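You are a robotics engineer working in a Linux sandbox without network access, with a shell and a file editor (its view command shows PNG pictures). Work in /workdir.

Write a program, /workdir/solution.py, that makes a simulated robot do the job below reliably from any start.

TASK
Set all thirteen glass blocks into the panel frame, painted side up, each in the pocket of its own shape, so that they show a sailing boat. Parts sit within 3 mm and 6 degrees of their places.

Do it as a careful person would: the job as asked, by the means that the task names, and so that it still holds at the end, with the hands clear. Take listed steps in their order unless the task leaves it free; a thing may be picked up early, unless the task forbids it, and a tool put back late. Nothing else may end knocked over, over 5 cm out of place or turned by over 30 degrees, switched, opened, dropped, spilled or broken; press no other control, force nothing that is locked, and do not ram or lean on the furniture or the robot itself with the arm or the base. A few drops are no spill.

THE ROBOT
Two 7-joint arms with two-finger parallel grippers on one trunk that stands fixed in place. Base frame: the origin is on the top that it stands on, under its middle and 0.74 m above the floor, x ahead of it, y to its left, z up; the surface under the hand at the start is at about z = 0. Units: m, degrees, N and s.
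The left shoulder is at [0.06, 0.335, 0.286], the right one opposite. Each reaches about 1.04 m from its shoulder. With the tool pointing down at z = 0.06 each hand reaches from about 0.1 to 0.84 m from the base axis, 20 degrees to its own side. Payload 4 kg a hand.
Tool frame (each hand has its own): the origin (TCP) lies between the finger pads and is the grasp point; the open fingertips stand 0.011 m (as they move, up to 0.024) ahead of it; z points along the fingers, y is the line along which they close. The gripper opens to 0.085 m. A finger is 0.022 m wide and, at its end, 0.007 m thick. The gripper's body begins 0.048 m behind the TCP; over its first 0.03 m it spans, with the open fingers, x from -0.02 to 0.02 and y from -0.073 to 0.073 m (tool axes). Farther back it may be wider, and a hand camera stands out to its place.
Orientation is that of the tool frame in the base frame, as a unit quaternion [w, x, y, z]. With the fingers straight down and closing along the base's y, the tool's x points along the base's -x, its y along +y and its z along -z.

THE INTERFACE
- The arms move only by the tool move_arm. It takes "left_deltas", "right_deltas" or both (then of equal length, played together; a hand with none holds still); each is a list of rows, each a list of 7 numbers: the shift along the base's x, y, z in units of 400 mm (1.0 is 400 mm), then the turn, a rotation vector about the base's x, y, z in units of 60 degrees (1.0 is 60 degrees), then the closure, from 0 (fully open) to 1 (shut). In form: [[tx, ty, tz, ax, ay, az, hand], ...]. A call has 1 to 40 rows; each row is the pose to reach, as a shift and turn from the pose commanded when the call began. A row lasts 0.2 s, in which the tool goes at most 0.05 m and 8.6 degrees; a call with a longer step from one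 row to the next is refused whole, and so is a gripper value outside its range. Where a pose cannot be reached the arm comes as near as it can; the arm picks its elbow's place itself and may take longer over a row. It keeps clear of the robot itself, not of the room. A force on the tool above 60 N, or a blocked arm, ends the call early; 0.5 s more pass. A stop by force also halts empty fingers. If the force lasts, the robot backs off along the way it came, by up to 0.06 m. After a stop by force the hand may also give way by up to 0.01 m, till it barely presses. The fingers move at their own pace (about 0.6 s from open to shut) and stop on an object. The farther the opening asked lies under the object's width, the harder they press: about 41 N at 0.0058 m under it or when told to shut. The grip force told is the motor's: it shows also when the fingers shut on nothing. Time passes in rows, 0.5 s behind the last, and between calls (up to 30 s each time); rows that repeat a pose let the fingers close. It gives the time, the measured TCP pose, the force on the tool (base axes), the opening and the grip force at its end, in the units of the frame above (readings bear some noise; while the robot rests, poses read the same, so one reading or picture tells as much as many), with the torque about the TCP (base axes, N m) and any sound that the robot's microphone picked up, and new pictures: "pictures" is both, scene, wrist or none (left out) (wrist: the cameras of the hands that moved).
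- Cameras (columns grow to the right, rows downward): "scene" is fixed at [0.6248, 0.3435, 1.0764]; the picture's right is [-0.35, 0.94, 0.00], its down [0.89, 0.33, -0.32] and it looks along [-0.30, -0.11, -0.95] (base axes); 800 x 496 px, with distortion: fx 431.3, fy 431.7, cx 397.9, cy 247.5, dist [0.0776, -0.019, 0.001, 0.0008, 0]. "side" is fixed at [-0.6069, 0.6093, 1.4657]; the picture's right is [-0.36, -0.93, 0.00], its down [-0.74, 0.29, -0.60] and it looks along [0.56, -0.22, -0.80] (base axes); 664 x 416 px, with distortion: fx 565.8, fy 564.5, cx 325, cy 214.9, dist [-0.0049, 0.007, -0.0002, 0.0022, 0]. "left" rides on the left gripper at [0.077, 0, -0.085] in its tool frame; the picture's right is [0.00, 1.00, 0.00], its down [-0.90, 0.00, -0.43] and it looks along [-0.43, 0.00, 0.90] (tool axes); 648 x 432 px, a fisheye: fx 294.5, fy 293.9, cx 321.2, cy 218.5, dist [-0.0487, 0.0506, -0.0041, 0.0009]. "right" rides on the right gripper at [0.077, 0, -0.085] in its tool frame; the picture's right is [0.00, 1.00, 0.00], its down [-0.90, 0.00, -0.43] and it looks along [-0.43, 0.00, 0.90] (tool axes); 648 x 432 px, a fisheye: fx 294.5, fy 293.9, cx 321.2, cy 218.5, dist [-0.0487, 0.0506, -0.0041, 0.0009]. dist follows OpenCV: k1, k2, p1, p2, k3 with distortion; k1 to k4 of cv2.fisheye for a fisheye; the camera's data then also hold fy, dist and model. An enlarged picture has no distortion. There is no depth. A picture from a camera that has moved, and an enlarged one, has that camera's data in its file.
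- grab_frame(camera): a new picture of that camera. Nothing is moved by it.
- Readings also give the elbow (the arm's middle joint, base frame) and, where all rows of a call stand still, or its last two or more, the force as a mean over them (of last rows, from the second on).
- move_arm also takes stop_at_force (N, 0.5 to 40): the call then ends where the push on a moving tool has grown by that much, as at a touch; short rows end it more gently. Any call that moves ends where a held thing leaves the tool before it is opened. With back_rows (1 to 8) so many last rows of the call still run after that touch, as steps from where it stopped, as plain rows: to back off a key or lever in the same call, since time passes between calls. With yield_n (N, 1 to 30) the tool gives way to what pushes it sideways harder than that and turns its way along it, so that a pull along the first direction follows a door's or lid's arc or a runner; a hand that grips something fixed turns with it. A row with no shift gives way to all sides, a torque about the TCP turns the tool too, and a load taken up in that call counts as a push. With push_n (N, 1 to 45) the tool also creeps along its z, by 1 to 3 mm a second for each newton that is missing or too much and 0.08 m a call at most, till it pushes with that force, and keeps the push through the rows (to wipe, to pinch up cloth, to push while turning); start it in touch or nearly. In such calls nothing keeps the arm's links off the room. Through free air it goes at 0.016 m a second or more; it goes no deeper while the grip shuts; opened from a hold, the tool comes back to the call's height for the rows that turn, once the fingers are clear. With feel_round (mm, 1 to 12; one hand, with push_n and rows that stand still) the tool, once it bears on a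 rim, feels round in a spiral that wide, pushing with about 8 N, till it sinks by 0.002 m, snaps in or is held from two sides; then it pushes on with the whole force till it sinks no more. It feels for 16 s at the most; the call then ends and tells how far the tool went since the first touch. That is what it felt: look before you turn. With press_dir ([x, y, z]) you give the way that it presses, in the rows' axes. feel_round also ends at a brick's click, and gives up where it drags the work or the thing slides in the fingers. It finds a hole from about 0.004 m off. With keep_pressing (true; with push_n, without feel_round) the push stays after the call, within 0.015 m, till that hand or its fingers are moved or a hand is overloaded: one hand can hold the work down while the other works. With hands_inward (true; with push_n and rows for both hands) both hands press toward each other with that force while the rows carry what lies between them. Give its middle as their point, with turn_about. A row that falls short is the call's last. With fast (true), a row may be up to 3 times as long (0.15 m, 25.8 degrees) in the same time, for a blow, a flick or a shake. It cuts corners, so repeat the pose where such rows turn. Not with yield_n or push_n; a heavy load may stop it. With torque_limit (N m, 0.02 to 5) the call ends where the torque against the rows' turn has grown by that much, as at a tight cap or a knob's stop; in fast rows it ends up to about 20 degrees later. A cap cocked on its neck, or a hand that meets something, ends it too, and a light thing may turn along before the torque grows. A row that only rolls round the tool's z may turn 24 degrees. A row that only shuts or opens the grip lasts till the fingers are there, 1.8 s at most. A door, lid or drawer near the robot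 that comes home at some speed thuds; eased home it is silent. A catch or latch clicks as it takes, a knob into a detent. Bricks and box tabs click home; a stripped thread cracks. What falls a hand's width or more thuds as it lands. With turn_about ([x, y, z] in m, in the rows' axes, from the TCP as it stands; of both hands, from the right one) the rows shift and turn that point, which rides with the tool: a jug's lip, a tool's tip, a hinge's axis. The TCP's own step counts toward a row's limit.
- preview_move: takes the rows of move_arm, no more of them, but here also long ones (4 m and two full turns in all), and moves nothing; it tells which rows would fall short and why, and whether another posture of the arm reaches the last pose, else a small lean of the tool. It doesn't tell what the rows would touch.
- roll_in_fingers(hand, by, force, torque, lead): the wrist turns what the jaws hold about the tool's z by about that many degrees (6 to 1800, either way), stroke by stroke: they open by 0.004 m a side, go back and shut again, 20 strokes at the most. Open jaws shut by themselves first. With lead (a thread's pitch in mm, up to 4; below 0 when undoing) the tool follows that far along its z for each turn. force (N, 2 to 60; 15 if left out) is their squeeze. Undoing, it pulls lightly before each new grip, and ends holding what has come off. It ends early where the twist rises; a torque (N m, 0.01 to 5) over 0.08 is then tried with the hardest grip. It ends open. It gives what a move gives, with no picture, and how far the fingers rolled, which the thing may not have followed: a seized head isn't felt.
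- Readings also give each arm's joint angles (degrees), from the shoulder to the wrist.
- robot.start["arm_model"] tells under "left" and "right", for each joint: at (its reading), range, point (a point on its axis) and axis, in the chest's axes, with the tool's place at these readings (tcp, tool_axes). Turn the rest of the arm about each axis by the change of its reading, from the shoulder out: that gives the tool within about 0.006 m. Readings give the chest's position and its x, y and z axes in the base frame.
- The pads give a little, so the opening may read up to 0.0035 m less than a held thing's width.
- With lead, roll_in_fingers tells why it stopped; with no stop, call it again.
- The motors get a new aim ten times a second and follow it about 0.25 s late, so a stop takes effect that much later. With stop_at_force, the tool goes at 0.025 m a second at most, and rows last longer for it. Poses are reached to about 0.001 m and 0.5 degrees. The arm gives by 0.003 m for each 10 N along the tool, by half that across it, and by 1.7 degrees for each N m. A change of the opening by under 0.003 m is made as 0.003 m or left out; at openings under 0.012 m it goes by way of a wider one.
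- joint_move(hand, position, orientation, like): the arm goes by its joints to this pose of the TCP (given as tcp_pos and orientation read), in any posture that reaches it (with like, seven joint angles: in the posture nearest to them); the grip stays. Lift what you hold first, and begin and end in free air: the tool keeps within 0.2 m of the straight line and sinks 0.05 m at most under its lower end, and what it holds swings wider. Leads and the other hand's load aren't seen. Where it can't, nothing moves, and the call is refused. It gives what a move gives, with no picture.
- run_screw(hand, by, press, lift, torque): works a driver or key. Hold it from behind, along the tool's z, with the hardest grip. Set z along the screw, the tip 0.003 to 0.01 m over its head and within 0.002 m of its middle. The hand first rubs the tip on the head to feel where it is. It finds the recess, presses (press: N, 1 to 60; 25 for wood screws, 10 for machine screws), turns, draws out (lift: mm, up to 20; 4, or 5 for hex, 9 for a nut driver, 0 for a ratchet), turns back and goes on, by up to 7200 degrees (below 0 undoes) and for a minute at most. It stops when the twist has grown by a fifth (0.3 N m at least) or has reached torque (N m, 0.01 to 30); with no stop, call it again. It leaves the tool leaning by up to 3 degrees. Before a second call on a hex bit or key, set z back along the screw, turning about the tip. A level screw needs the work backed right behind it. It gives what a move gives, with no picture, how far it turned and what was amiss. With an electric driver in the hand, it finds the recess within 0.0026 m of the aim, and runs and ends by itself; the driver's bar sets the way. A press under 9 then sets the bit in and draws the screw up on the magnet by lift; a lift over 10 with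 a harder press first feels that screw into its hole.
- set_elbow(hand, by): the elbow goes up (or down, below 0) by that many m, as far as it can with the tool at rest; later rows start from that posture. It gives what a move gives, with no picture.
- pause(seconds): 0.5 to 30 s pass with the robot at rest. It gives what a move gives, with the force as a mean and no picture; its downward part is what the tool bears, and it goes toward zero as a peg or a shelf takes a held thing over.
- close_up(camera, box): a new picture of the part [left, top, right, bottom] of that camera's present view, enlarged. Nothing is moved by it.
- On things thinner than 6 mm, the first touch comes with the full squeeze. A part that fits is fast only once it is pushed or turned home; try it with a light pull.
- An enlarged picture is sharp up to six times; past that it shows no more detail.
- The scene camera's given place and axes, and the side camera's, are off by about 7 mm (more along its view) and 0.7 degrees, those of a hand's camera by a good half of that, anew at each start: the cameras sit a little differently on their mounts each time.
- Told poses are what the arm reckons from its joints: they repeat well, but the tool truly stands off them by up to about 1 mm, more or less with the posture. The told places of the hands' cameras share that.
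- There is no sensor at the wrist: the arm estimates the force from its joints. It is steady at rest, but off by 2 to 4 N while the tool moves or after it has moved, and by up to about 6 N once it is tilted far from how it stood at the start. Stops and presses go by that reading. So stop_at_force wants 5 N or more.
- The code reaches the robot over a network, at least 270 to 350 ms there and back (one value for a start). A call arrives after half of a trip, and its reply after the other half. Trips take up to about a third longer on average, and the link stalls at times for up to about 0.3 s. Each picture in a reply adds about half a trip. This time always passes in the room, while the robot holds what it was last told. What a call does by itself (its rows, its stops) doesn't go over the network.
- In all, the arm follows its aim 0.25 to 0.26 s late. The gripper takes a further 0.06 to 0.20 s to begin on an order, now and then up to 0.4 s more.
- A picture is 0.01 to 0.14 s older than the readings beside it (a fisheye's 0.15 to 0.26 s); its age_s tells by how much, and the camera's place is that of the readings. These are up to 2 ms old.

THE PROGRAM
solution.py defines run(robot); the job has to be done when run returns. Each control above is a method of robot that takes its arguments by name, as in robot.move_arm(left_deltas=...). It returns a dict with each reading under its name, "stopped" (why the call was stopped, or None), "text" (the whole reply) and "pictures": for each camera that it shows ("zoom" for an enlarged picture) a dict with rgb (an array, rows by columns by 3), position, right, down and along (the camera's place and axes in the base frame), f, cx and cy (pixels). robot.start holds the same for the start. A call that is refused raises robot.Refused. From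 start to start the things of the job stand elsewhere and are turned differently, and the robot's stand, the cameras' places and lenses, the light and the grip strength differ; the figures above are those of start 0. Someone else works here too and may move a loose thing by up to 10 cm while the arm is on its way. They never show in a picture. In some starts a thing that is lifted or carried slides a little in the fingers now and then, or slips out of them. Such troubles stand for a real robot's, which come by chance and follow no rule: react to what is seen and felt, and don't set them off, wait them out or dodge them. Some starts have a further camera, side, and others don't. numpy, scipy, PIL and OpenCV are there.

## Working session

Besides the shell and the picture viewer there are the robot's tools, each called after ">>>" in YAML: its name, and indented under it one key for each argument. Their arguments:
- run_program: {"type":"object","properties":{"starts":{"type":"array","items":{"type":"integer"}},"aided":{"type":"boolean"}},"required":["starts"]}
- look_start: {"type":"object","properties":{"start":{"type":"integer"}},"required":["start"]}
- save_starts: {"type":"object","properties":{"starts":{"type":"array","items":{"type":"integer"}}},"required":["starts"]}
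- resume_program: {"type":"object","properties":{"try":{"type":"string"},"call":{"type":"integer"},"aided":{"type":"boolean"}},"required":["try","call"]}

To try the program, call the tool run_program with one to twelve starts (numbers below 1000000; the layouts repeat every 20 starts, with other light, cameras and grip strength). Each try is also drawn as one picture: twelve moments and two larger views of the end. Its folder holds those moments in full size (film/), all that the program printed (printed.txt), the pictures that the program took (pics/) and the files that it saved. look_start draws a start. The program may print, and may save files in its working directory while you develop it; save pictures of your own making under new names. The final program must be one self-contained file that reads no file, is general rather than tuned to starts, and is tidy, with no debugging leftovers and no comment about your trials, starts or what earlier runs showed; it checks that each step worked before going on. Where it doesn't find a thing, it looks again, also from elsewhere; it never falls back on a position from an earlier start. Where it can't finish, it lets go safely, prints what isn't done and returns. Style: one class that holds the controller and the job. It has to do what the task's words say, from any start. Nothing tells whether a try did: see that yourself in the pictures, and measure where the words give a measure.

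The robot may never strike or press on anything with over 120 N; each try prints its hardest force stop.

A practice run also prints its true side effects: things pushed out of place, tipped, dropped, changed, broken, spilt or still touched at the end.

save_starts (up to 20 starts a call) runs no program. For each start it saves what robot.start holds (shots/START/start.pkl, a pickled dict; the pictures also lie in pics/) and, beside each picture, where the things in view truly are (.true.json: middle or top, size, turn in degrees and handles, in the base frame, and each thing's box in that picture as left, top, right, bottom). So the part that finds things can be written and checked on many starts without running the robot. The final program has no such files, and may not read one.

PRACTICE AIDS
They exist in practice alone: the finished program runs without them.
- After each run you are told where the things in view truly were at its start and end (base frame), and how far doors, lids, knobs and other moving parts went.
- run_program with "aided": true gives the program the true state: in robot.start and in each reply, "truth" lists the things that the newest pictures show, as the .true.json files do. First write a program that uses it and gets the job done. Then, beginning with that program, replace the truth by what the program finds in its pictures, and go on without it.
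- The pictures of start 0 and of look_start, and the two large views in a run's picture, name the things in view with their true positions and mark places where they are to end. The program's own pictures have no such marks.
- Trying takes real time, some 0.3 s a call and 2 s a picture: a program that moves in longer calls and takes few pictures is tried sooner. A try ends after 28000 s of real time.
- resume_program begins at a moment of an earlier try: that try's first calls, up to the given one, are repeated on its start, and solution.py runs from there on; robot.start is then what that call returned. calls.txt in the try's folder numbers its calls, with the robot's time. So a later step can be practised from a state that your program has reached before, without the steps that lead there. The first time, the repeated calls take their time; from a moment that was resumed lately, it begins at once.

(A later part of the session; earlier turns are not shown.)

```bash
                place = next((each for each in fits_anyhow(view, shape, point, radius) if not self.is_mirage(name, each)
                              and all(np.linalg.norm(each[:3, 3] - where[:3, 3]) > 0.018 for where in taken)), None)
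        if place is None:
            return False
        if apart(place, self.frame) < 0.17:
            hide(view, apply(place, shape.corners))
            self.track_frame(view)
        self.note(name, place)
        return True

    def look_for(self, name, place):
        """Looks for a block round the pose that it last had, from several sides."""
        self.places[name], headings = place, []
        for radius in (0.14, 0.1, 0.14):
            arm = self.look_at(self.arms, place[:3, 3], 0.26, headings)
            if arm is not None:
                headings.append(arm.heading)
                if self.inspect(arm, name, place[:3, 3], radius):
                    return True
        self.places.pop(name, None)
        self.mirages.append((name, place))
        return False

    def search(self, name):
        """Looks for a missing block all over the table, and then on the frame."""
        for views in self.sweep(self.frame[:3, 3]):
            self.survey(views)
            if name in self.places:
                return True
        return self.look_for(name, self.seats(name)[0])

    # ------------------------------------------------------------------------- planning

    def seats(self, name):
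        """The poses in which a block sits in its pocket."""
        return [self.frame @ SHAPES[name].seat @ pose(turn=(0, 0, turn)) for turn in SHAPES[name].symmetries]

    def bodies(self, without):
        """The poses and outlines of all that stands on the table, but for one block."""
        places = {**self.places, **{name: self.seats(name)[0] for name in self.seated}}
        return [(self.frame, FRAME_OUTLINE)] + [(place, SHAPES[name].body) for name, place in places.items()
                                                if name != without]

    def fall_for(self, name, seat, grip):
        """How far above its pocket's floor a block has to be let go, for the fingers to touch nothing."""
        width = SHAPES[name].width
        return 0.001 - min(0, headroom(seat @ grip, finger_points(width, width + RELEASE_GAP), self.bodies(name), 0.001))

    def usable_grips(self, name, source, pitches, rolls, to_seat):
        """The best grip of each kind that leaves room for the fingers at the source, and at the seat if asked."""
        around = [body for body in self.bodies(name) if apart(body[0], source) < 0.25]
        usable = []
        for kind in grips_of(SHAPES[name], pitches, rolls):
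            for grip in sorted(kind, key=lambda grip: grip.cost):
                fingers = finger_points(grip.width, grip.width + grip.spare)
                if headroom(source @ grip.pose, fingers, around, 0.003) > 0.001 and not (
                        to_seat and self.fall_for(name, self.seats(name)[0], grip.pose) > DEEPEST_FALL):
                    grip.cost += 0.6 * self.setbacks[name].count(grip.kind)
                    usable.append(grip)
                    break
        return usable

    def cheapest(self, source, grips, ways):
        plans = [best_carry(arm, self.room_for(arm), source, grips, ways) for arm in self.arms if grips and ways]
        return min(filter(None, plans), key=lambda plan: plan.cost, default=None)

    def direct_plan(self, name, source):
        """A plan to carry a block from a source to its pocket: with the hand upright if that is easy."""
        for pitches, winding in (((0,), False), ((0, -8, 8, -16, 16), True)):
            grips = self.usable_grips(name, source, pitches, (0,), to_seat=True)
            plan = self.cheapest(source, grips, ways_to(source, self.seats(name), winding))
            if plan and plan.gap > 0.03 and plan.grip.cost < 0.5:
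                break
        return plan

    def relay_plan(self, name, source):
        """A plan to carry a block to a free place from which it can be taken to its pocket."""
        grips = self.usable_grips(name, source, range(-40, 41, 10), range(-15, 16, 5), to_seat=False)
        takers = [arm for arm in self.arms if grips and best_carry(
            arm, self.room_for(arm), source, grips, ways_to(source, [source], False))]
        if not takers:
            return None
        seat, points = self.seats(name)[0], self.table_points(0.03, 0.13)
        setter = min(self.arms, key=lambda arm: abs(np.linalg.norm(seat[:2, 3] - arm.chain.shoulder[:2]) - 0.48))
        free = np.linalg.norm(points, axis=1) > 0.2
        for place, polygon in self.bodies(name):
            free &= depth_inside(apply(place, at_height(polygon, 0))[:, :2], points) < -SHAPES[name].radius - 0.025
        cost = 0.2 * np.linalg.norm(points - source[:2, 3], axis=1) + 0.1 * np.linalg.norm(points - seat[:2, 3], axis=1)
        for arms in (takers, [setter]):
            cost += np.min([8 * (np.linalg.norm(points - arm.chain.shoulder[:2], axis=1) - 0.48) ** 2 for arm in arms], 0)
        for _ in range(8):
            if not free.any():
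                break
            point = points[free][cost[free].argmin()]
            free &= np.linalg.norm(points - point, axis=1) > 0.08
            goals = [flat_pose(*point, BLOCK_HEIGHT, yaw_of(source) + turn) for turn in np.radians(np.arange(0, 360, 45))]
            ways = []
            for way in sorted(ways_to(source, goals, False), key=lambda way: way.cost)[:8]:
                onward = self.direct_plan(name, way.goal)
                if onward:
                    way.cost += onward.cost
                    ways.append(way)
            plan = self.cheapest(source, grips, ways)
            if plan:
                return plan
        return None

    # ------------------------------------------------------------------------- handling

    def holds(self, arm, name):
        return arm.opening > SHAPES[name].width - 0.6 * SQUEEZE

    def take(self, arm, name, source, grip):
        """Lowers the hand round a block and grips it. If that fails, the hand lets go and comes up again."""
        above, tool = arm.tool, source @ grip.pose
        if self.move(arm, [raised(tool, HOVER), raised(tool, 0.035)], opening=grip.width + grip.spare) \
                and self.move(arm, [tool], feeling=True):
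            self.set_opening(arm, SHAPES[name].width - SQUEEZE)
            if self.holds(arm, name) and arm.opening < grip.width + 0.002:
                return True
            self.mirages.append((name, source))
            self.set_opening(arm, grip.width + grip.spare)
        self.rise(arm, above[2, 3] - arm.tool[2, 3])
        return False

    def let_go(self, arm, name, place):
        """Opens the fingers a little, lifts the hand and looks where the block has come to rest."""
        self.set_opening(arm, max(arm.opening, SHAPES[name].width) + RELEASE_GAP)
        self.rise(arm)
        self.places[name] = place
        if not self.inspect(arm, name, place[:3, 3], SHAPES[name].radius + 0.04):
            self.look_for(name, place)

    def set_down(self, arm, name, place, grip):
        """Lowers the held block until it rests, and lets go."""
        self.move(arm, [raised(arm.tool, (place @ grip)[2, 3] - 0.001 - arm.tool[2, 3])], feeling=True)
        self.let_go(arm, name, place)

    def insert(self, arm, name, grip):
        """Measures the held block and the frame in one picture, and lowers the block into its pocket."""
        shape = SHAPES[name]
        for lean in ((0.12, 0, 0), (-0.12, 0, 0), (0, 0.12, 0), (0, -0.12, 0)) * 2:
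            held = arm.tool @ inverse(grip)
            view = self.zoom(arm, np.vstack([apply(held, prism(inset(shape.body, -0.012), 0, 0)),
                                             ring(self.seats(name)[0][:3, 3] - (0, 0, 0.014), shape.radius + 0.03)]))
            measured = fit_held(view, shape, held)
            if measured is not None:
                held, grip = measured, inverse(measured) @ arm.tool
            hide(view, apply(held, prism(inset(shape.body, -0.001), -BLOCK_HEIGHT, 0)))
            tracked = self.track_frame(view)
            if not (tracked or self.find_frame(self.wide_views([arm.name, *self.fixed_cameras]))):
                return False
            seat = max(self.seats(name), key=lambda seat: seat[:3, 0] @ held[:3, 0])
            waiting = raised(seat, CARRY_HEIGHT - SEATED_TOP)
            if measured is None or not tracked:
                waiting = waiting @ pose((0, 0, 0.005), lean)
            elif is_near(held, waiting, 0.008, 6):
                fall = self.fall_for(name, seat, grip)
                if fall > DEEPEST_FALL + 0.001:
                    return False
                if self.lower(arm, seat @ grip, fall) and self.holds(arm, name):
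                    self.let_go(arm, name, seat)
                    return True
                self.rise(arm, (waiting @ grip)[2, 3] - arm.tool[2, 3])
            if not (self.holds(arm, name) and self.is_free(arm, [waiting @ grip])
                    and self.move(arm, [waiting @ grip])):
                return False
        return False

    def lower(self, arm, seated, fall):
        """Lowers a block to the rim and then into its pocket. Tells if it got in deep enough to be let go."""
        rim = raised(seated, FRAME_TOP - POCKET_FLOOR + 0.003)
        if self.move(arm, [raised(seated, arm.tool[2, 3] - seated[2, 3]), rim], feeling=True):
            self.move(arm, [rim, raised(seated, fall)], feeling=True)
        return arm.tool[2, 3] - seated[2, 3] < max(fall + 0.0007, DEEPEST_FALL)

    def transfer(self, name, plan):
        """Carries out a plan, as far as what is seen and felt agrees with it."""
        arm, grip = plan.arm, plan.grip.pose
        self.setbacks[name].append(plan.grip.kind)
        if not self.travel(arm, plan.postures[1], plan.postures):
            return
        if not self.inspect(arm, name, plan.source[:3, 3], SHAPES[name].radius + 0.03):
            self.look_for(name, plan.source)
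            return
        source = self.places.get(name)
        if source is None or not is_near(source, plan.source, 0.012, 10):
            self.setbacks[name].pop()
            return
        tools = [station @ grip for station in stations(source, plan.way)]
        if not (self.in_reach(arm, tools) and self.take(arm, name, source, plan.grip)):
            return
        del self.places[name]
        path = [raised(tools[0], 0.005), *tools[2:-2]]
        if self.move(arm, path) and self.holds(arm, name):
            if plan.way.goal[2, 3] < SEATED_TOP - 0.003:
                self.setbacks[name].clear()
                self.set_down(arm, name, plan.way.goal, grip)
                return
            if self.insert(arm, name, grip):
                return
        if self.holds(arm, name):
            reached = min(range(1, len(path)), key=lambda i: np.linalg.norm(path[i] - arm.tool))
            self.move(arm, path[reached:0:-1])
        place = levelled(arm.tool @ inverse(grip), BLOCK_HEIGHT)
        if self.holds(arm, name):
            self.set_down(arm, name, place, grip)
        else:
            print(f"The {name} block slipped out of the fingers.")
            self.rise(arm, 0.05)
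            self.look_for(name, place)

    # ------------------------------------------------------------------------- the job

    def next_step(self, names):
        """Moves the first block for which there is a plan, or else searches for one that is missing."""
        for name in names:
            if name in self.places:
                plan = self.direct_plan(name, self.places[name]) or self.relay_plan(name, self.places[name])
                if plan:
                    self.tries[name] += 1
                    self.transfer(name, plan)
                    return
        name = min(names, key=lambda name: (name in self.places, self.tries[name]))
        found = self.look_for(name, self.places[name]) if name in self.places else self.search(name)
        self.tries[name] += 2 if found else 4

    def check_panel(self):
        """Looks over the seated blocks once more. Tells if all of them still sit in their pockets."""
        doubtful = list(self.seated)
        arm = self.look_at(self.arms, self.frame[:3, 3], 0.24)
        if arm is not None and not self.track_frame(self.zoom(arm, ring(self.frame[:3, 3], 0.15))):
            self.find_frame(self.wide_views([arm.name, *self.fixed_cameras]))
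        for corner in FRAME_OUTLINE if arm is not None else ():
            view = self.zoom(arm, apply(self.frame, at_height(0.4 * corner + 0.65 * FRAME_OUTLINE, 0.014)))
            for name in list(doubtful):
                place = fit_resting(view, SHAPES[name], self.seats(name)[0])
                if place is not None and is_near(place, self.seats(name)[0], 0.002, 3):
                    doubtful.remove(name)
        for name in doubtful:
            self.seated.remove(name)
            self.look_for(name, self.seats(name)[0])
        return all(name in self.seated for name in doubtful)

    def work(self):
        if not self.get_bearings():
            print("Not done: the frame was not found, so no block is set.")
            return
        for _ in range(3):
            while names := [name for name in ORDER if name not in self.seated and self.tries[name] < MOST_TRIES]:
                self.next_step(names)
            if self.check_panel():
                break
        missing = [name for name in ORDER if name not in self.seated]
        print(f"Not done: these blocks are not in their pockets: {', '.join(missing)}." if missing
              else "All thirteen blocks sit in their pockets.")


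def run(robot):
    Glazier(robot).work()
E
cat > hook.py <<'E'


# ======================= development hook (not part of the final program)
import pickle as _pk, time as _tm, traceback as _tb
_LOG=open('trace.txt','w'); _REC=[]; _ST=SimpleNamespace(n=0,t=0,depth=0,truth={},pic=None)
def _say(*a):
    print('%3d %6.1f'%(_ST.n,_ST.t),'  '*_ST.depth+' '.join(str(x) for x in a),file=_LOG,flush=True)
def _p(x):
    if isinstance(x,np.ndarray) and x.shape==(4,4): return '<%.1f %.1f %.1f y%.1f t%.1f>'%(*(x[:3,3]*1000),np.degrees(yaw_of(x)),np.degrees(tilt_of(x)))
    if isinstance(x,np.ndarray): return str(np.round(x,3).tolist()) if x.size<8 else 'arr%s'%(x.shape,)
    if isinstance(x,SimpleNamespace):
        if hasattr(x,'way'): return 'plan(%s kind=%s gcost=%.2f turn=%.0f b=%s l=%s gap=%.3f cost=%.2f q=%s goal=%s)'%(x.arm.name,np.round(np.degrees(x.grip.kind)).tolist(),x.grip.cost,np.degrees(x.way.turn),x.way.bulge,x.way.lag,x.gap,x.cost,np.round(np.degrees(x.postures[1])).tolist(),_p(x.way.goal))
        if hasattr(x,'support'): return 'fit(%s s=%.2f n=%d e=%.2f %s)'%(_p(x.pose),x.support,x.count,x.error,{k:round(v,2) for k,v in x.groups.items()})
        return getattr(x,'name','ns')
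    if isinstance(x,(list,tuple)): return '['+', '.join(_p(y) for y in x[:3])+(' ..%d'%len(x) if len(x)>3 else '')+']'
    if isinstance(x,float): return '%.4f'%x
    return str(x)[:60]
def _wrap(f,name,skip,pre):
    def g(*a,**k):
        if pre: _say(name,*[_p(x) for x in a[skip:]])
        _ST.depth+=1; t=_tm.process_time()
        try: r=f(*a,**k)
        finally: _ST.depth-=1
        t=_tm.process_time()-t
        if not pre or r is not None: _say('=',name,*([] if pre else [_p(x) for x in a[skip:skip+1]]),'->',_p(r),'(%.1fs)'%t if t>.5 else '')
        return r
    return g
for _n in 'transfer insert lower let_go set_down take look_for search inspect calibrate check_panel find_frame look_at'.split(): setattr(Glazier,_n,_wrap(getattr(Glazier,_n),_n,1,True))
for _n in 'direct_plan relay_plan make_room travel in_reach is_free'.split(): setattr(Glazier,_n,_wrap(getattr(Glazier,_n),_n,1,False))
for _n in 'fit_frame fit_resting fit_held fits_anyhow solve_mount'.split(): globals()[_n]=_wrap(globals()[_n],_n,1,False)
_fp=fit_paint
def fit_paint(view,shape,*a):
    r=_fp(view,shape,*a)
    if r.support>.55 or _ST.depth<0: _say('paint',shape.name,_p(r))
    return r
_vo=Glazier.view_of
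def _view_of(self,name,picture,wide=True):
    v=_vo(self,name,picture,wide)
    _REC.append(dict(call=_ST.n,cam=name,wide=wide,picture={k:x for k,x in picture.items() if k!='rgb'},correction=self.cameras[name].correction,wood=v.wood,
        png=cv2.imencode('.png',np.asarray(picture['rgb']))[1],open=cv2.imencode('.png',v.open)[1],frame=self.frame,places=dict(self.places),seated=list(self.seated),table=self.table,
        arms={a.name:(a.tool,a.joints,a.opening) for a in self.arms},truth=_ST.truth))
    _say('view',len(_REC)-1,name,'wide' if wide else 'zoom')
    return v
Glazier.view_of=_view_of
_no=Glazier.note
def _note(self,name,place):
    _no(self,name,place)
    t=min((twist_of(inverse(s)@place) for s in self.seats(name)),key=np.linalg.norm)
    _say('note',name,_p(place),'SEATED' if name in self.seated else '',(np.round(t[:3]*1000,2),np.round(np.degrees(t[3:]),2)) if np.linalg.norm(t[:3])<.03 else '')
Glazier.note=_note
class _Robot:
    def __init__(s,r): s.r=r; s.start=r.start; s.Refused=r.Refused
    def __getattr__(s,n):
        def f(**k):
            try: r=getattr(s.r,n)(**k)
            except s.Refused as e:
                _say('REFUSED',n,e,k if n=='joint_move' else ''); raise
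            _ST.n+=1; _ST.t=r.get('time_s',_ST.t)
            if 'truth' in r: _ST.truth=r['truth']
            h=k.get('hand') or ('left' if 'left_deltas' in k else 'right')
            if n in('move_arm','joint_move'):
                extra=[l for l in r['text'].split('\n') if not any(l.startswith(p) for p in('time_s','left_','right_','chest','left joints allow','right joints allow'))]
                _say(n,h,len(k.get(h+'_deltas',[])) or '',r[h+'_tcp_pos'],'w',r[h+'_width'],'F',r[h+'_contact_force'],'g',r[h+'_grip_force'],'q',r[h+'_joint angles'],
                     'dq %.1f'%np.abs(np.array(k['like'])-r[h+'_joint angles']).max() if 'like' in k else '','STOP '+str(r['stopped']) if r['stopped'] else '',*extra)
            elif n=='preview_move' and 'fall short' in r['text']: _say(n,r['text'][:500])
            return r
        return f
def run(robot):
    t=_tm.time()
    try: Glazier(_Robot(robot)).work()
    except Exception: _tb.print_exc(); _say(_tb.format_exc())
    finally:
        _pk.dump(_REC,open('views.pkl','wb')); print('calls',_ST.n,'views',len(_REC),'robot time %.0f'%_ST.t,'real %.0f'%(_tm.time()-t),'cpu %.0f'%_tm.process_time())
E
cat > build.py <<'E'
import glob,sys
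parts=[open(f).read().strip('\n') for f in sorted(glob.glob('/workdir/dev/p[0-9]_*.py'))]
s=parts[0]+'\n\n'+'\n\n\n'.join(parts[1:])+'\n'
if 'final' not in sys.argv: s+=open('/workdir/dev/hook.py').read()
for a in sys.argv[1:]:
    if a.endswith('.py'): s+=open(a).read()
open('/workdir/solution.py','w').write(s); print(len(s.split('\n')),'lines')
E
sed -i 's/^ORDER=list(SHAPES)/NAMES=list(SHAPES)/' lib.py; grep -n ORDER t_*.py | head
cat > t_plan.py <<'E'
from lib import *
import sys,time
C=pickle.load(open('corr.pkl','rb'))
class Fake:
    class Refused(Exception): pass
def setup(s,side=True):
    d,T=truth(s); r=Fake(); r.start=d; g=Glazier(r)
    for c in g.cameras: g.cameras[c].correction=C.get((s,c),np.eye(4))
    vs=[g.view_of(n,p) for n,p in d['pictures'].items() if side or n!='side']; vs=[v for v in vs if v.wood is not None]
    robot = np.vstack([balls for arm in g.arms for balls in (arm.chain.column, arm_balls(arm.chain, arm.joints))])
    g.table=table_outline(vs,robot); g.frame=T['frame']; g.places={n:T[n] for n in SHAPES}
    g.moves=0;g.parks=0
    def swing(arm,way):
        g.moves+=sum(1+int(effort(a,b)/.9) for a,b in zip(way,way[1:])); arm.joints=way[-1]; arm.tool=forward(arm.chain,way[-1])[2]; return True
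    g.swing=swing
    return g,T,vs
def simulate(g,verbose=True):
    out=[];t0=time.time(); gaps=[]
    for arm in g.arms:
        hs=[]
        for aim in ring(np.zeros(3), 0.045)[[0,4,8]]:
            if g.look_at([arm],apply(g.frame,aim),.26,hs) is None: out.append('NOLOOK '+arm.name)
            else: hs.append(arm.heading)
    for it in range(40):
        names=[n for n in ORDER if n not in g.seated]
        if not names: break
        for n in names:
            p=g.direct_plan(n,g.places[n]) or g.relay_plan(n,g.places[n])
            if p: break
            out.append('skip '+n)
        if not p: out.append('STUCK %s'%names); break
        if not g.travel(p.arm,p.postures[1],p.postures): out.append('NOTRAVEL '+n); g.setbacks[n].append(p.grip.kind); continue
        p.arm.joints=p.postures[-1]; gaps.append(p.gap)
        relay=p.way.goal[2,3]<.026; k=np.round(np.degrees(p.grip.kind[1:])).astype(int).tolist()
        if relay or any(k) or p.gap<.025 or p.way.bulge or p.way.lag: out.append('%s%s:%s%s g%d%s'%('RELAY ' if relay else '',n,p.arm.name[0],k,p.gap*1000,' w' if p.way.bulge or p.way.lag else ''))
        if relay: g.places[n]=p.way.goal
        else: del g.places[n]; g.seated.append(n)
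    return out,time.time()-t0
if __name__=='__main__':
    for s in map(int,sys.argv[1:]):
        g,T,_=setup(s); out,t=simulate(g); print(s,'%.0fs'%t,'jm',g.moves,' | '.join(out),flush=True)
E
python3 t_plan.py 0 1 2
```

```text
0 1s jm 40 teal:l[-16, 0] g16 | green:r[-8, 0] g41
1 1s jm 56 teal:l[-16, 0] g37 | orange:r[16, 0] g24 | RELAY aqua:l[-40, 0] g29
2 2s jm 53 skip teal | skip teal | skip teal | white:l[-16, 0] g38 | skip teal | skip teal | skip teal | skip teal | skip teal | skip teal | skip teal | skip teal | skip teal | STUCK ['teal']
```

```bash
cd /workdir/dev; python3 t_plan.py $(seq 3 19) | sed 's/\(skip [a-z ]* | \)\1*/\1/g'; python3 build.py
```

```text
3 3s jm 39 skip teal | left sky:r[-8, 0] g43 | skip teal | yellow:r[-8, 0] g34 | skip teal | STUCK ['teal']
4 1s jm 43 green:l[-16, 0] g25
5 137s jm 56 skip navy | teal:l[-8, 0] g30 | skip navy | blue:l[-8, 0] g28 | skip navy | white:l[8, 0] g44 | skip navy | orange:r[8, 0] g19 | skip navy | aqua:l[0, 0] g12 | skip navy | green:l[-8, 0] g31 w | skip navy | STUCK ['navy']
6 1s jm 54 RELAY blue:l[40, -5] g9 | left sky:r[-8, 0] g12
7 1s jm 52 teal:l[-8, 0] g33 | blue:l[-8, 0] g29 | left sky:r[8, 0] g41 | yellow:r[-16, 0] g30 | aqua:r[8, 0] g14 w
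8 1s jm 46 teal:l[-16, 0] g34 | right sky:l[-8, 0] g33 | pale blue:l[8, 0] g40 | green:l[-16, 0] g22 w
9 1s jm 42 navy:r[16, 0] g31 | teal:l[-16, 0] g29 | blue:l[-16, 0] g12 | orange:l[8, 0] g34 | pale blue:r[8, 0] g34 | red:l[0, 0] g18
10 1s jm 50 teal:l[0, 0] g21 | RELAY left sky:l[-30, 0] g27 | right sky:r[-16, 0] g32 | pale blue:r[16, 0] g51
11 2s jm 41 RELAY left sky:r[-20, 0] g13 | orange:r[-8, 0] g29 | skip right sky | red:l[-8, 0] g19 | skip right sky | green:l[-8, 0] g27 | skip right sky | STUCK ['right sky']
12 1s jm 48 teal:l[-16, 0] g34 | blue:r[-16, 0] g13 w | pale blue:r[8, 0] g36 | red:l[-8, 0] g31
13 1s jm 45 navy:l[-8, 0] g19 | blue:r[-8, 0] g37 | yellow:l[-8, 0] g31 | aqua:l[-8, 0] g33
14 3s jm 40 left sky:l[-8, 0] g35 | right sky:l[0, 0] g21 | RELAY pale blue:l[-30, 0] g28 | pale blue:l[-8, 0] g28 | yellow:l[16, 0] g25
15 1s jm 44 navy:r[0, 0] g20 | teal:l[8, 0] g30 | left sky:l[8, 0] g33 | RELAY orange:l[20, 0] g29 | aqua:l[-16, 0] g31 | red:l[-8, 0] g18
16 1s jm 51 blue:l[-16, 0] g26 | orange:l[-16, 0] g23 | right sky:r[-8, 0] g29
17 1s jm 59 blue:l[-8, 0] g47 | aqua:l[-16, 0] g42 | green:l[-16, 0] g12
18 3s jm 59 RELAY left sky:l[-40, 0] g28 | RELAY orange:r[30, 0] g39 | RELAY right sky:l[-40, 0] g11 | cream:r[8, 0] g48 | yellow:l[-16, 0] g18 w | green:l[-8, 0] g26
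19 1s jm 47 teal:r[8, 0] g40 | RELAY red:l[0, -10] g39
1543 lines
```

```bash
cd /workdir/dev; wc -l p?_*.py hook.py
```

```text
   15 p0_head.py
  164 p1_geo.py
   47 p2_cam.py
  227 p3_vis.py
  111 p4_det.py
  173 p5_kin.py
  180 p6_plan.py
  548 p7_job.py
   73 hook.py
 1538 total
```

>>> run_program:
  starts: [4]
  aided: true

```text
start 4: the program ran to its end; ended at 1079 s after 558 calls; force stops 0; side effects: none; picture: runs/008_start4/film.png
truly, at the start (base frame, m): panel frame middle [0.493, 0.014, 0.008], turned -97.0 degrees; blue glass block middle [0.494, -0.173, 0.011], turned -170.0 degrees; teal glass block middle [0.336, 0.28, 0.011], turned -60.0 degrees; blue glass block middle [0.316, -0.054, 0.011], turned -7.0 degrees; teal glass block middle [0.054, 0.141, 0.011], turned -117.0 degrees; red glass block middle [0.438, 0.251, 0.011], turned -107.0 degrees; green glass block middle [0.141, -0.034, 0.011], turned 98.0 degrees; blue glass block middle [0.299, 0.1, 0.011], turned 111.0 degrees; white glass block middle [0.141, -0.184, 0.011], turned 153.0 degrees; orange glass block middle [0.437, 0.361, 0.011], turned -37.0 degrees; blue glass block middle [0.184, 0.071, 0.011], turned 50.0 degrees; blue glass block middle [0.315, -0.174, 0.011], turned -32.0 degrees; cream glass block middle [0.523, 0.215, 0.011], turned 129.0 degrees; yellow glass block middle [0.209, 0.339, 0.011], turned -8.0 degrees
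truly, at the end (base frame, m): panel frame middle [0.493, 0.014, 0.008], turned -97.0 degrees; blue glass block middle [0.424, 0.093, 0.018], turned -98.0 degrees; teal glass block middle [0.416, 0.027, 0.018], turned -97.0 degrees; blue glass block middle [0.407, -0.042, 0.018], turned -97.0 degrees; teal glass block middle [0.469, 0.094, 0.018], turned -97.0 degrees; red glass block middle [0.459, 0.021, 0.018], turned -97.0 degrees; green glass block middle [0.45, -0.052, 0.018], turned -97.0 degrees; blue glass block middle [0.521, 0.087, 0.018], turned -97.0 degrees; white glass block middle [0.515, 0.042, 0.018], turned -97.0 degrees; orange glass block middle [0.506, -0.019, 0.018], turned -97.0 degrees; blue glass block middle [0.501, -0.062, 0.018], turned -97.0 degrees; blue glass block middle [0.574, 0.07, 0.018], turned -98.0 degrees; cream glass block middle [0.568, 0.02, 0.018], turned -98.0 degrees; yellow glass block middle [0.558, -0.051, 0.018], turned 82.0 degrees
All thirteen blocks sit in their pockets.
calls 558 views 170 robot time 1078 real 1136 cpu 36
```

View /workdir/runs/008_start4/film.png

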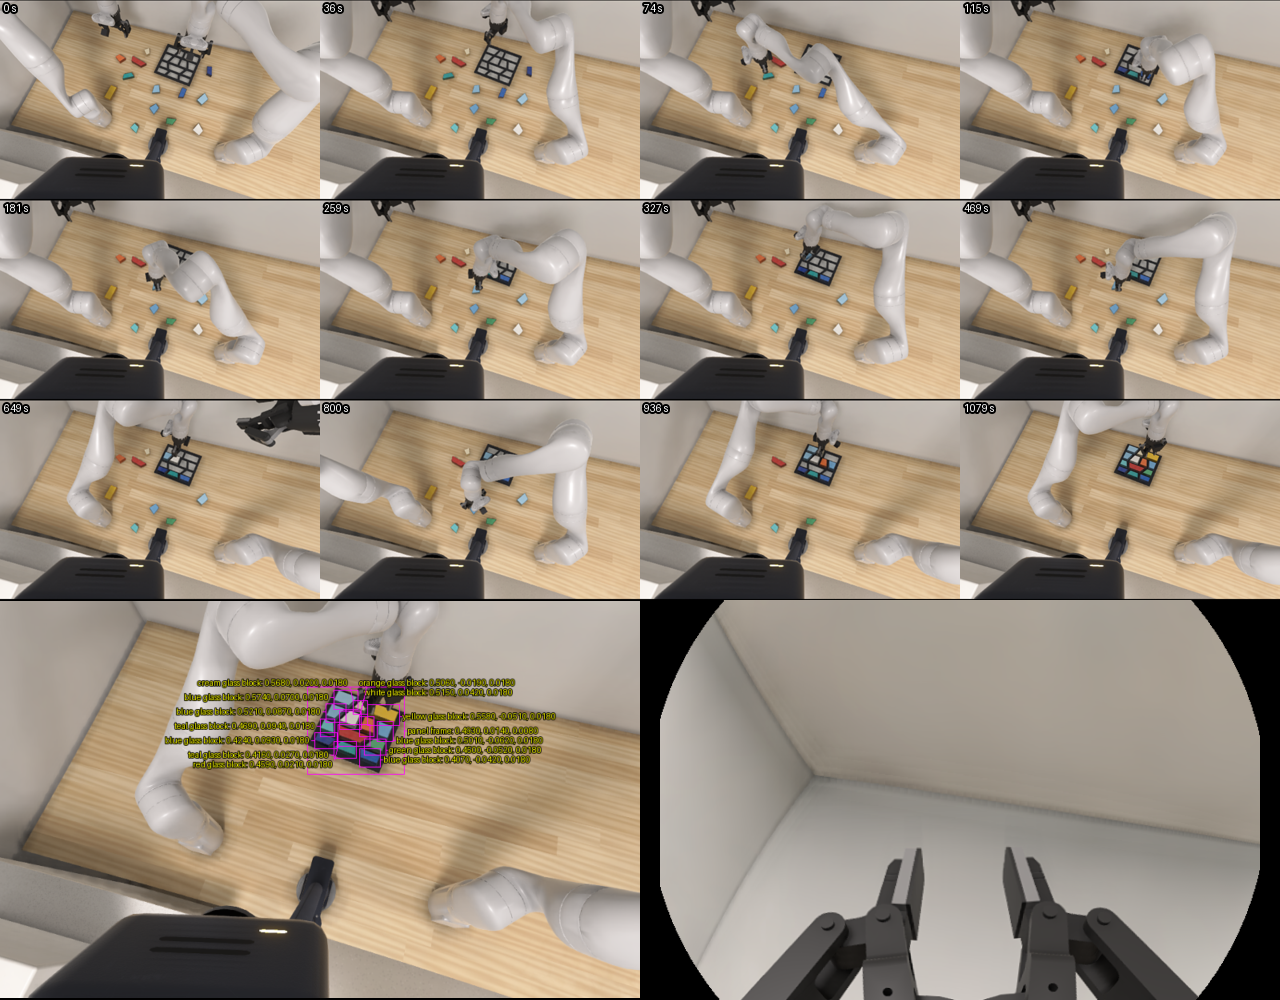

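```bash
cd /workdir/runs/008_start4; head -150 trace.txt | cut -c1-250
```

```text
  0    0.0 view 0 scene wide
  0    0.0 view 1 right wide
  0    0.0 view 2 left wide
  0    0.0 view 3 side wide
  0    0.0 find_frame dict_values([namespace(lens=namespace(focus=array([465.2, 46
  0    0.0   = fit_frame <492.0 24.0 15.0 y-100.0 t0.0> -> fit(<492.2 18.1 13.9 y-97.9 t0.2> s=0.97 n=869 e=0.30 {1: 1.0, 2: 1.0, 4: 0.91, 5: 0.98, 6: 0.98, 7: 0.98}) 
  0    0.0 = find_frame -> True 
  0    0.0 calibrate left
  0    0.0   look_at [left] [0.486, -0.026, 0.015] 0.2600 []
  1    3.1         joint_move right  [0.197, -0.0894, 0.7033] w 0.0852 F [0.9, 0.2, -0.8] g 0.1 q [59.7, -20.0, -0.2, 60.0, 0.0, 94.9, 135.2] dq 0.3 
  1    3.1       = make_room left -> True 
  2    5.8       joint_move left  [0.4797, 0.1608, 0.2157] w 0.0852 F [-0.1, 0.6, -0.2] g 0.1 q [-11.5, 33.9, -49.9, 90.7, 23.5, 68.1, 136.9] dq 0.4 
  3    8.6       joint_move left  [0.4508, -0.0276, 0.165] w 0.0852 F [-0.6, 0.8, -0.5] g 0.1 q [26.4, 40.3, -28.2, 80.3, 19.7, 64.3, 122.4] dq 1.0 
  3    8.6     = travel left -> True 
  3    8.6   = look_at -> left 
  4    8.6   view 4 left zoom
  4    8.6   = fit_frame <492.2 18.1 15.0 y-97.9 t0.0> -> fit(<494.6 18.6 14.7 y-97.8 t0.1> s=0.90 n=790 e=0.29 {1: 1.0, 2: 1.0, 3: 1.0, 4: 0.93, 5: 0.65, 6: 0.99, 7: 0.92}) 
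  4    8.6   look_at [left] [0.536, 0.036, 0.015] 0.2600 [0.0000]
  4    8.6       = make_room left -> True 
  5   13.6       joint_move left  [0.537, -0.0001, 0.1644] w 0.0852 F [-0.4, -0.8, 0.3] g 0.0 q [34.0, 43.5, -1.1, 68.4, 0.8, 68.2, 55.1] dq 1.1 
  5   13.6     = travel left -> True 
  5   13.6   = look_at -> left 
  6   13.6   view 5 left zoom
  6   13.6   = fit_frame <494.6 18.6 15.0 y-97.8 t0.0> -> fit(<489.8 16.6 15.1 y-97.9 t0.1> s=0.84 n=815 e=0.30 {0: 1.0, 1: 1.0, 2: 1.0, 3: 1.0, 4: 0.85, 5: 0.72, 6: 0.74, 7: 0.93}) 
  6   13.6   look_at [left] [0.454, 0.044, 0.015] 0.2600 [0.0000, 1.5708]
  6   13.6       = make_room left -> True 
  7   19.6       joint_move left  [0.4897, 0.0457, 0.1647] w 0.0852 F [-0.7, -0.5, 1.3] g 0.1 q [34.2, 35.1, 1.4, 84.5, -1.0, 60.4, -32.5] dq 1.4 
  7   19.6     = travel left -> True 
  7   19.6   = look_at -> left 
  8   19.6   view 6 left zoom
  8   19.6   = fit_frame <489.8 16.6 15.0 y-97.9 t0.0> -> fit(<492.3 11.6 14.9 y-97.9 t0.2> s=0.77 n=759 e=0.23 {0: 1.0, 1: 1.0, 2: 0.09, 3: 1.0, 4: 0.68, 5: 0.8, 6: 0.73, 7: 0.93}) 
  8   19.6   = solve_mount <492.3 11.6 15.0 y-97.9 t0.0> -> [<-4.0 -1.1 -0.5 y-0.0 t0.1>, <493.4 15.2 15.0 y-97.8 t0.0>, 0.5192] 
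  8   19.6 calibrate right
  8   19.6   look_at [right] [0.487, -0.029, 0.015] 0.2600 []
  9   22.5         joint_move left  [0.4882, 0.2591, 0.3109] w 0.0852 F [-1.3, 0.2, -0.9] g 0.1 q [9.8, 17.4, 0.9, 84.9, -0.4, 77.6, -32.5] dq 0.2 
 10   24.8         joint_move left  [0.3628, 0.41, 0.4251] w 0.0852 F [-0.3, -0.1, -0.1] g 0.0 q [-11.1, -0.1, 3.8, 85.0, 0.2, 95.1, -32.7] dq 3.9 
 10   24.8       = make_room right -> True 
 11   27.1       joint_move right  [0.3729, 0.0342, 0.4711] w 0.0852 F [2.0, -0.9, -0.5] g 0.1 q [52.2, 7.1, 3.5, 73.0, -0.5, 77.5, 123.6] dq 3.6 
 12   29.4       joint_move right  [0.4564, -0.0123, 0.1656] w 0.0852 F [0.8, -0.4, -0.6] g 0.1 q [37.2, 34.3, -2.2, 86.0, 1.4, 59.8, 110.4] dq 2.2 
 12   29.4     = travel right -> True 
 12   29.4   = look_at -> right 
 13   29.4   view 7 right zoom
 13   29.4   = fit_frame <493.4 15.2 15.0 y-97.8 t0.0> -> fit(<496.0 15.5 20.9 y-97.0 t0.2> s=0.96 n=947 e=0.15 {0: 1.0, 1: 1.0, 2: 1.0, 3: 1.0, 4: 0.94, 5: 0.92, 6: 0.99, 7: 0.95}) 
 13   29.4   look_at [right] [0.537, 0.033, 0.015] 0.2600 [5.7596]
 13   29.4       = make_room right -> True 
 14   35.5       joint_move right  [0.5546, 0.0636, 0.1658] w 0.0852 F [0.6, -1.6, 1.0] g 0.0 q [38.5, 51.1, 0.4, 52.6, -0.4, 76.5, 21.6] dq 0.4 
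 14   35.5     = travel right -> True 
 14   35.5   = look_at -> right 
 15   35.5   view 8 right zoom
 15   35.5   = fit_frame <496.0 15.5 15.0 y-97.0 t0.0> -> fit(<493.1 10.9 21.1 y-97.0 t0.3> s=0.84 n=760 e=0.14 {0: 0.97, 1: 1.0, 2: 0.0, 4: 0.67, 5: 0.95, 6: 0.96, 7: 0.92}) 
 15   35.5   look_at [right] [0.457, 0.038, 0.015] 0.2600 [5.7596, 4.1888]
 15   35.5       = make_room right -> True 
 16   41.7       joint_move right  [0.4877, 0.0206, 0.1659] w 0.0852 F [0.8, -0.8, 0.0] g 0.0 q [39.2, 39.8, 0.3, 75.4, -0.4, 64.9, -68.7] dq 0.5 
 16   41.7     = travel right -> True 
 16   41.7   = look_at -> right 
 17   41.7   view 9 right zoom
 17   41.7   = fit_frame <493.1 10.9 15.0 y-97.0 t0.0> -> fit(<488.7 14.7 21.0 y-97.0 t0.3> s=0.83 n=837 e=0.20 {0: 1.0, 1: 1.0, 2: 0.21, 3: 1.0, 4: 0.74, 5: 0.84, 6: 0.82, 7: 0.97}) 
 17   41.7   = solve_mount <488.7 14.7 15.0 y-97.0 t0.0> -> [<-2.9 -5.2 4.1 y0.4 t0.1>, <492.4 15.0 15.0 y-97.3 t0.0>, 0.5996] 
 17   41.7 = fit_frame <490.4 21.0 15.0 y-97.3 t0.0> -> fit(<500.1 21.8 2.5 y-97.1 t0.3> s=0.99 n=746 e=0.18 {2: 0.83, 3: 1.0, 4: 1.0, 5: 0.99, 6: 1.0, 7: 0.97}) 
 17   41.7 = fit_frame <486.4 5.0 15.0 y-97.3 t0.0> -> fit(<489.3 11.9 14.0 y-97.2 t0.1> s=0.99 n=892 e=0.14 {2: 1.0, 3: 1.0, 4: 0.96, 5: 1.0, 6: 0.99, 7: 1.0}) 
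 17   41.7 = direct_plan navy -> plan(right kind=[0.0, 0.0, 0.0] gcost=0.00 turn=73 b=0 l=0 gap=0.050 cost=0.23 q=[20.0, 34.0, -0.0, 99.0, 0.0, 47.0, -10.0] goal=<424.2 96.1 29.0 y-97.3 t0.0>) 
 17   41.7 transfer navy plan(right kind=[0.0, 0.0, 0.0] gcost=0.00 turn=73 b=0 l=0 gap=0.050 cost=0.23 q=[20.0, 34.0, -0.0, 99.0, 0.0, 47.0, -10.0] goal=<424.2 96.1 29.0 y-97.3 t0.0>)
 17   41.7     = make_room right -> True 
 18   48.6     joint_move right  [0.4976, -0.1716, 0.1134] w 0.0852 F [-0.2, -1.1, 0.1] g 0.1 q [19.0, 33.8, -0.9, 98.6, 0.5, 47.6, -10.1] dq 0.8 
 18   48.6   = travel right -> True 
 18   48.6   inspect right navy [0.496, -0.172, 0.022] 0.0660
 19   48.6     view 10 right zoom
 19   48.6       paint navy fit(<496.4 -171.7 21.6 y-170.3 t0.1> s=1.00 n=100 e=0.08 {0: 1.0, 1: 1.0, 2: 1.0, 3: 1.0})
 19   48.6     = fit_resting navy -> <496.4 -171.7 21.6 y-170.3 t0.1> 
 19   48.6     note navy <496.4 -171.7 21.6 y-170.3 t0.1>  
 19   48.6   = inspect -> True 
 20   48.6   = in_reach right -> True 
 20   48.6   take right navy <496.4 -171.7 22.0 y-170.3 t0.0> ns
 21   51.1     move_arm right 4 [0.498, -0.1713, 0.0685] w 0.0432 F [0.0, -1.1, 1.1] g 0.0 q [19.1, 38.4, -0.8, 100.8, 0.6, 41.0, -10.2]  
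 22   53.6     move_arm right 3 [0.4976, -0.1721, 0.0331] w 0.0432 F [1.4, -1.0, 1.8] g 0.1 q [19.8, 42.0, -0.3, 102.5, 1.0, 35.2, -10.9]  
 23   55.4     move_arm right 3 [0.4977, -0.1719, 0.0332] w 0.0288 F [2.1, -0.4, 1.4] g 18.6 q [19.9, 41.9, -0.1, 102.6, 0.8, 35.2, -11.2]  
 23   55.4   = take -> True 
 24   60.7   move_arm right 22 [0.4244, 0.098, 0.0776] w 0.0288 F [1.0, -0.8, 0.7] g 18.8 q [39.4, 48.9, -18.7, 78.4, 16.9, 55.5, 21.1]  
 24   60.7   insert right navy <-1.6 0.0 11.5 y0.0 t180.0>
 25   60.7     view 11 right zoom
 25   60.7       paint navy fit(<424.1 97.2 65.8 y-97.0 t0.9> s=0.88 n=53 e=0.17 {0: 1.0, 1: 0.61, 2: 1.0, 3: 1.0})
 25   60.7     = fit_held navy -> <424.1 97.2 65.8 y-97.0 t0.9> 
 25   60.7     = fit_frame <492.4 15.0 15.0 y-97.3 t0.0> -> fit(<492.7 15.0 14.8 y-97.3 t0.1> s=0.72 n=124 e=0.16 {0: 1.0, 4: 0.49, 5: 1.0, 6: 0.55, 7: 1.0}) 
 25   60.7     lower right <424.7 96.8 40.8 y177.1 t179.2> 0.0010
 26   63.6       move_arm right 3 [0.4247, 0.0968, 0.0521] w 0.0288 F [1.7, -0.5, 0.3] g 18.4 q [40.0, 50.4, -17.6, 80.6, 18.1, 51.0, 19.8]  
 27   65.2       move_arm right 3 [0.4244, 0.0968, 0.0412] w 0.0288 F [1.4, -0.8, -0.3] g 18.7 q [39.6, 51.4, -17.6, 80.9, 17.8, 49.7, 19.7]  
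 27   65.2     = lower -> True 
 27   65.2     let_go right navy <424.5 96.1 29.0 y-97.3 t0.1>
 28   66.9       move_arm right 3 [0.4244, 0.0969, 0.0414] w 0.0341 F [0.9, -1.0, 0.7] g 0.0 q [39.6, 51.4, -17.6, 80.9, 17.8, 49.7, 19.7]  
 29   69.0       move_arm right 6 [0.4244, 0.0963, 0.1216] w 0.0341 F [0.6, -0.6, 0.0] g 0.0 q [38.7, 45.0, -19.5, 77.3, 15.7, 59.7, 21.4]  
 29   69.0       inspect right navy [0.425, 0.096, 0.029] 0.0760
 30   69.0         view 12 right zoom
 30   69.0           paint navy fit(<424.0 96.0 28.6 y-97.7 t0.2> s=1.00 n=100 e=0.10 {0: 1.0, 1: 1.0, 2: 1.0, 3: 1.0})
 30   69.0         = fit_resting navy -> <424.0 96.0 28.6 y-97.7 t0.2> 
 30   69.0         = fit_frame <492.7 15.0 15.0 y-97.3 t0.0> -> fit(<492.6 15.1 15.1 y-97.3 t0.0> s=0.81 n=191 e=0.18 {0: 1.0, 4: 0.69, 5: 0.97, 6: 0.53, 7: 1.0}) 
 30   69.0         note navy <424.0 96.0 28.6 y-97.7 t0.2> SEATED (array([ 0.22, -0.38, -0.55]), array([ 0.02,  0.19, -0.4 ]))
 30   69.0       = inspect -> True 
 30   69.0   = insert -> True 
 30   69.0 = direct_plan teal -> plan(right kind=[0.0, 0.0, 0.0] gcost=0.00 turn=-40 b=0 l=0 gap=0.050 cost=0.19 q=[66.0, 60.0, -0.0, 43.0, 0.0, 77.0, 57.0] goal=<415.5 26.9 29.2 y-97.3 t0.0>) 
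 30   69.0 transfer teal plan(right kind=[0.0, 0.0, 0.0] gcost=0.00 turn=-40 b=0 l=0 gap=0.050 cost=0.19 q=[66.0, 60.0, -0.0, 43.0, 0.0, 77.0, 57.0] goal=<415.5 26.9 29.2 y-97.3 t0.0>)
 30   69.0     = make_room right -> True 
 31   71.5     joint_move right  [0.3999, 0.1889, 0.1146] w 0.0341 F [0.5, -0.3, 0.3] g 0.0 q [52.0, 52.7, -10.3, 60.0, 8.4, 68.4, 38.7] dq 0.5 
 32   74.2     joint_move right  [0.3361, 0.2815, 0.1148] w 0.0341 F [0.9, -0.6, 0.6] g 0.1 q [65.8, 60.2, 0.6, 42.8, -0.4, 77.1, 57.2] dq 0.6 
 32   74.2   = travel right -> True 
 32   74.2   inspect right teal [0.336, 0.282, 0.022] 0.0681
 33   74.2     view 13 right zoom
 33   74.2       paint teal fit(<335.8 279.5 21.9 y-59.9 t0.1> s=1.00 n=108 e=0.06 {0: 1.0, 1: 1.0, 2: 1.0, 3: 1.0})
 33   74.2     = fit_resting teal -> <335.8 279.5 21.9 y-59.9 t0.1> 
 33   74.2     note teal <335.8 279.5 21.9 y-59.9 t0.1>  
 33   74.2   = inspect -> True 
 34   74.2   = in_reach right -> True 
 34   74.2   take right teal <335.8 279.5 22.0 y-59.9 t0.0> ns
 35   76.8     move_arm right 4 [0.336, 0.279, 0.0678] w 0.0432 F [0.2, 0.0, 0.4] g 0.0 q [65.6, 62.0, 0.5, 47.7, -0.7, 70.1, 55.0]  
 36   79.2     move_arm right 3 [0.3359, 0.2792, 0.0339] w 0.0432 F [0.2, -0.9, 1.3] g 0.1 q [65.7, 64.5, 0.5, 48.5, -0.4, 67.0, 54.7]  
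 37   81.8     move_arm right 3 [0.336, 0.2793, 0.0342] w 0.0288 F [0.3, -1.7, 3.3] g 18.8 q [65.7, 64.5, 0.5, 48.5, -0.4, 67.0, 54.7]  
 37   81.8   = take -> True 
 38   87.1   move_arm right 22 [0.4154, 0.0266, 0.0763] w 0.0288 F [0.4, -0.9, 0.1] g 18.8 q [50.3, 41.1, 8.6, 92.9, -7.8, 46.7, 44.6]  
 38   87.1   insert right teal <0.3 0.0 11.5 y0.0 t180.0>
 39   87.1     view 14 right zoom
 39   87.1       paint teal fit(<414.9 27.7 65.6 y-97.4 t1.8> s=0.92 n=59 e=0.28 {0: 0.72, 1: 1.0, 2: 1.0, 3: 1.0})
 39   87.1     = fit_held teal -> <414.9 27.7 65.6 y-97.4 t1.8> 
 39   87.1     = fit_frame <492.6 15.1 15.0 y-97.3 t0.0> -> fit(<492.3 15.0 15.0 y-97.3 t0.1> s=0.87 n=157 e=0.15 {0: 1.0, 1: 1.0, 4: 0.68, 5: 0.96, 6: 0.88, 7: 1.0}) 
 39   87.1     lower right <415.5 26.0 39.8 y-31.1 t178.4> 0.0010
 40   89.9       move_arm right 3 [0.4155, 0.0259, 0.0505] w 0.0288 F [0.1, -1.7, 0.6] g 18.9 q [51.7, 43.8, 9.3, 93.4, -6.7, 43.9, 42.9]  
 41   91.6       move_arm right 3 [0.4155, 0.0266, 0.0419] w 0.0288 F [0.6, 0.0, 2.5] g 19.0 q [50.9, 44.5, 8.5, 94.1, -7.2, 42.0, 43.5]  
 41   91.6     = lower -> True 
 41   91.6     let_go right teal <415.2 26.8 29.1 y-97.3 t0.1>
 42   93.2       move_arm right 3 [0.4155, 0.0261, 0.0411] w 0.0343 F [0.5, -1.8, 0.2] g 0.2 q [51.2, 44.7, 8.7, 93.8, -6.9, 42.4, 43.4]  
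 43   95.3       move_arm right 6 [0.4153, 0.0265, 0.1208] w 0.0343 F [0.7, -0.6, 0.4] g 0.1 q [51.5, 37.3, 9.1, 90.2, -5.0, 53.3, 42.1]  
 43   95.3       inspect right teal [0.415, 0.027, 0.029] 0.0781
 44   95.3         view 15 right zoom
 44   95.3           paint teal fit(<415.5 26.7 28.7 y-96.6 t0.1> s=1.00 n=108 e=0.05 {0: 1.0, 1: 1.0, 2: 1.0, 3: 1.0})
 44   95.3         = fit_resting teal -> <415.5 26.7 28.7 y-96.6 t0.1> 
 44   95.3         = fit_frame <492.3 15.0 15.0 y-97.3 t0.0> -> fit(<492.6 15.2 14.9 y-97.3 t0.0> s=0.88 n=271 e=0.17 {0: 1.0, 4: 0.88, 5: 0.96, 6: 0.67, 7: 1.0}) 
 44   95.3         note teal <415.5 26.7 28.7 y-96.6 t0.1> SEATED (array([ 0.26,  0.03, -0.26]), array([-0.05,  0.05,  0.74]))
 44   95.3       = inspect -> True 
 44   95.3   = insert -> True 
 44   95.3 = direct_plan blue -> plan(right kind=[0.0, 0.0, 0.0] gcost=0.00 turn=-90 b=0 l=0 gap=0.045 cost=0.27 q=[47.0, 25.0, -0.0, 115.0, 0.0, 39.0, 126.0] goal=<406.4 -44.0 29.0 y-97.3 t0.0>) 
 44   95.3 transfer blue plan(right kind=[0.0, 0.0, 0.0] gcost=0.00 turn=-90 b=0 l=0 gap=0.045 cost=0.27 q=[47.0, 25.0, -0.0, 115.0, 0.0, 39.0, 126.0] goal=<406.4 -44.0 29.0 y-97.3 t0.0>)
 44   95.3     = make_room right -> True 
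 45  101.1     joint_move right  [0.3196, -0.0541, 0.1135] w 0.0341 F [0.3, -1.3, 0.2] g 0.0 q [46.9, 25.3, 0.2, 115.5, 0.1, 39.2, 125.8] dq 0.4 
 45  101.1   = travel right -> True 
 45  101.1   inspect right blue [0.318, -0.054, 0.022] 0.0666
 46  101.1     view 16 right zoom
 46  101.1       paint blue fit(<318.8 -53.7 22.1 y-7.3 t0.2> s=1.00 n=106 e=0.07 {0: 1.0, 1: 1.0, 2: 1.0, 3: 1.0})
 46  101.1     = fit_resting blue -> <318.8 -53.7 22.1 y-7.3 t0.2> 
 46  101.1     note blue <318.8 -53.7 22.1 y-7.3 t0.2>  
 46  101.1   = inspect -> True 
 47  101.1   = in_reach right -> True 
 47  101.1   take right blue <318.8 -53.7 22.0 y-7.3 t0.0> ns
```

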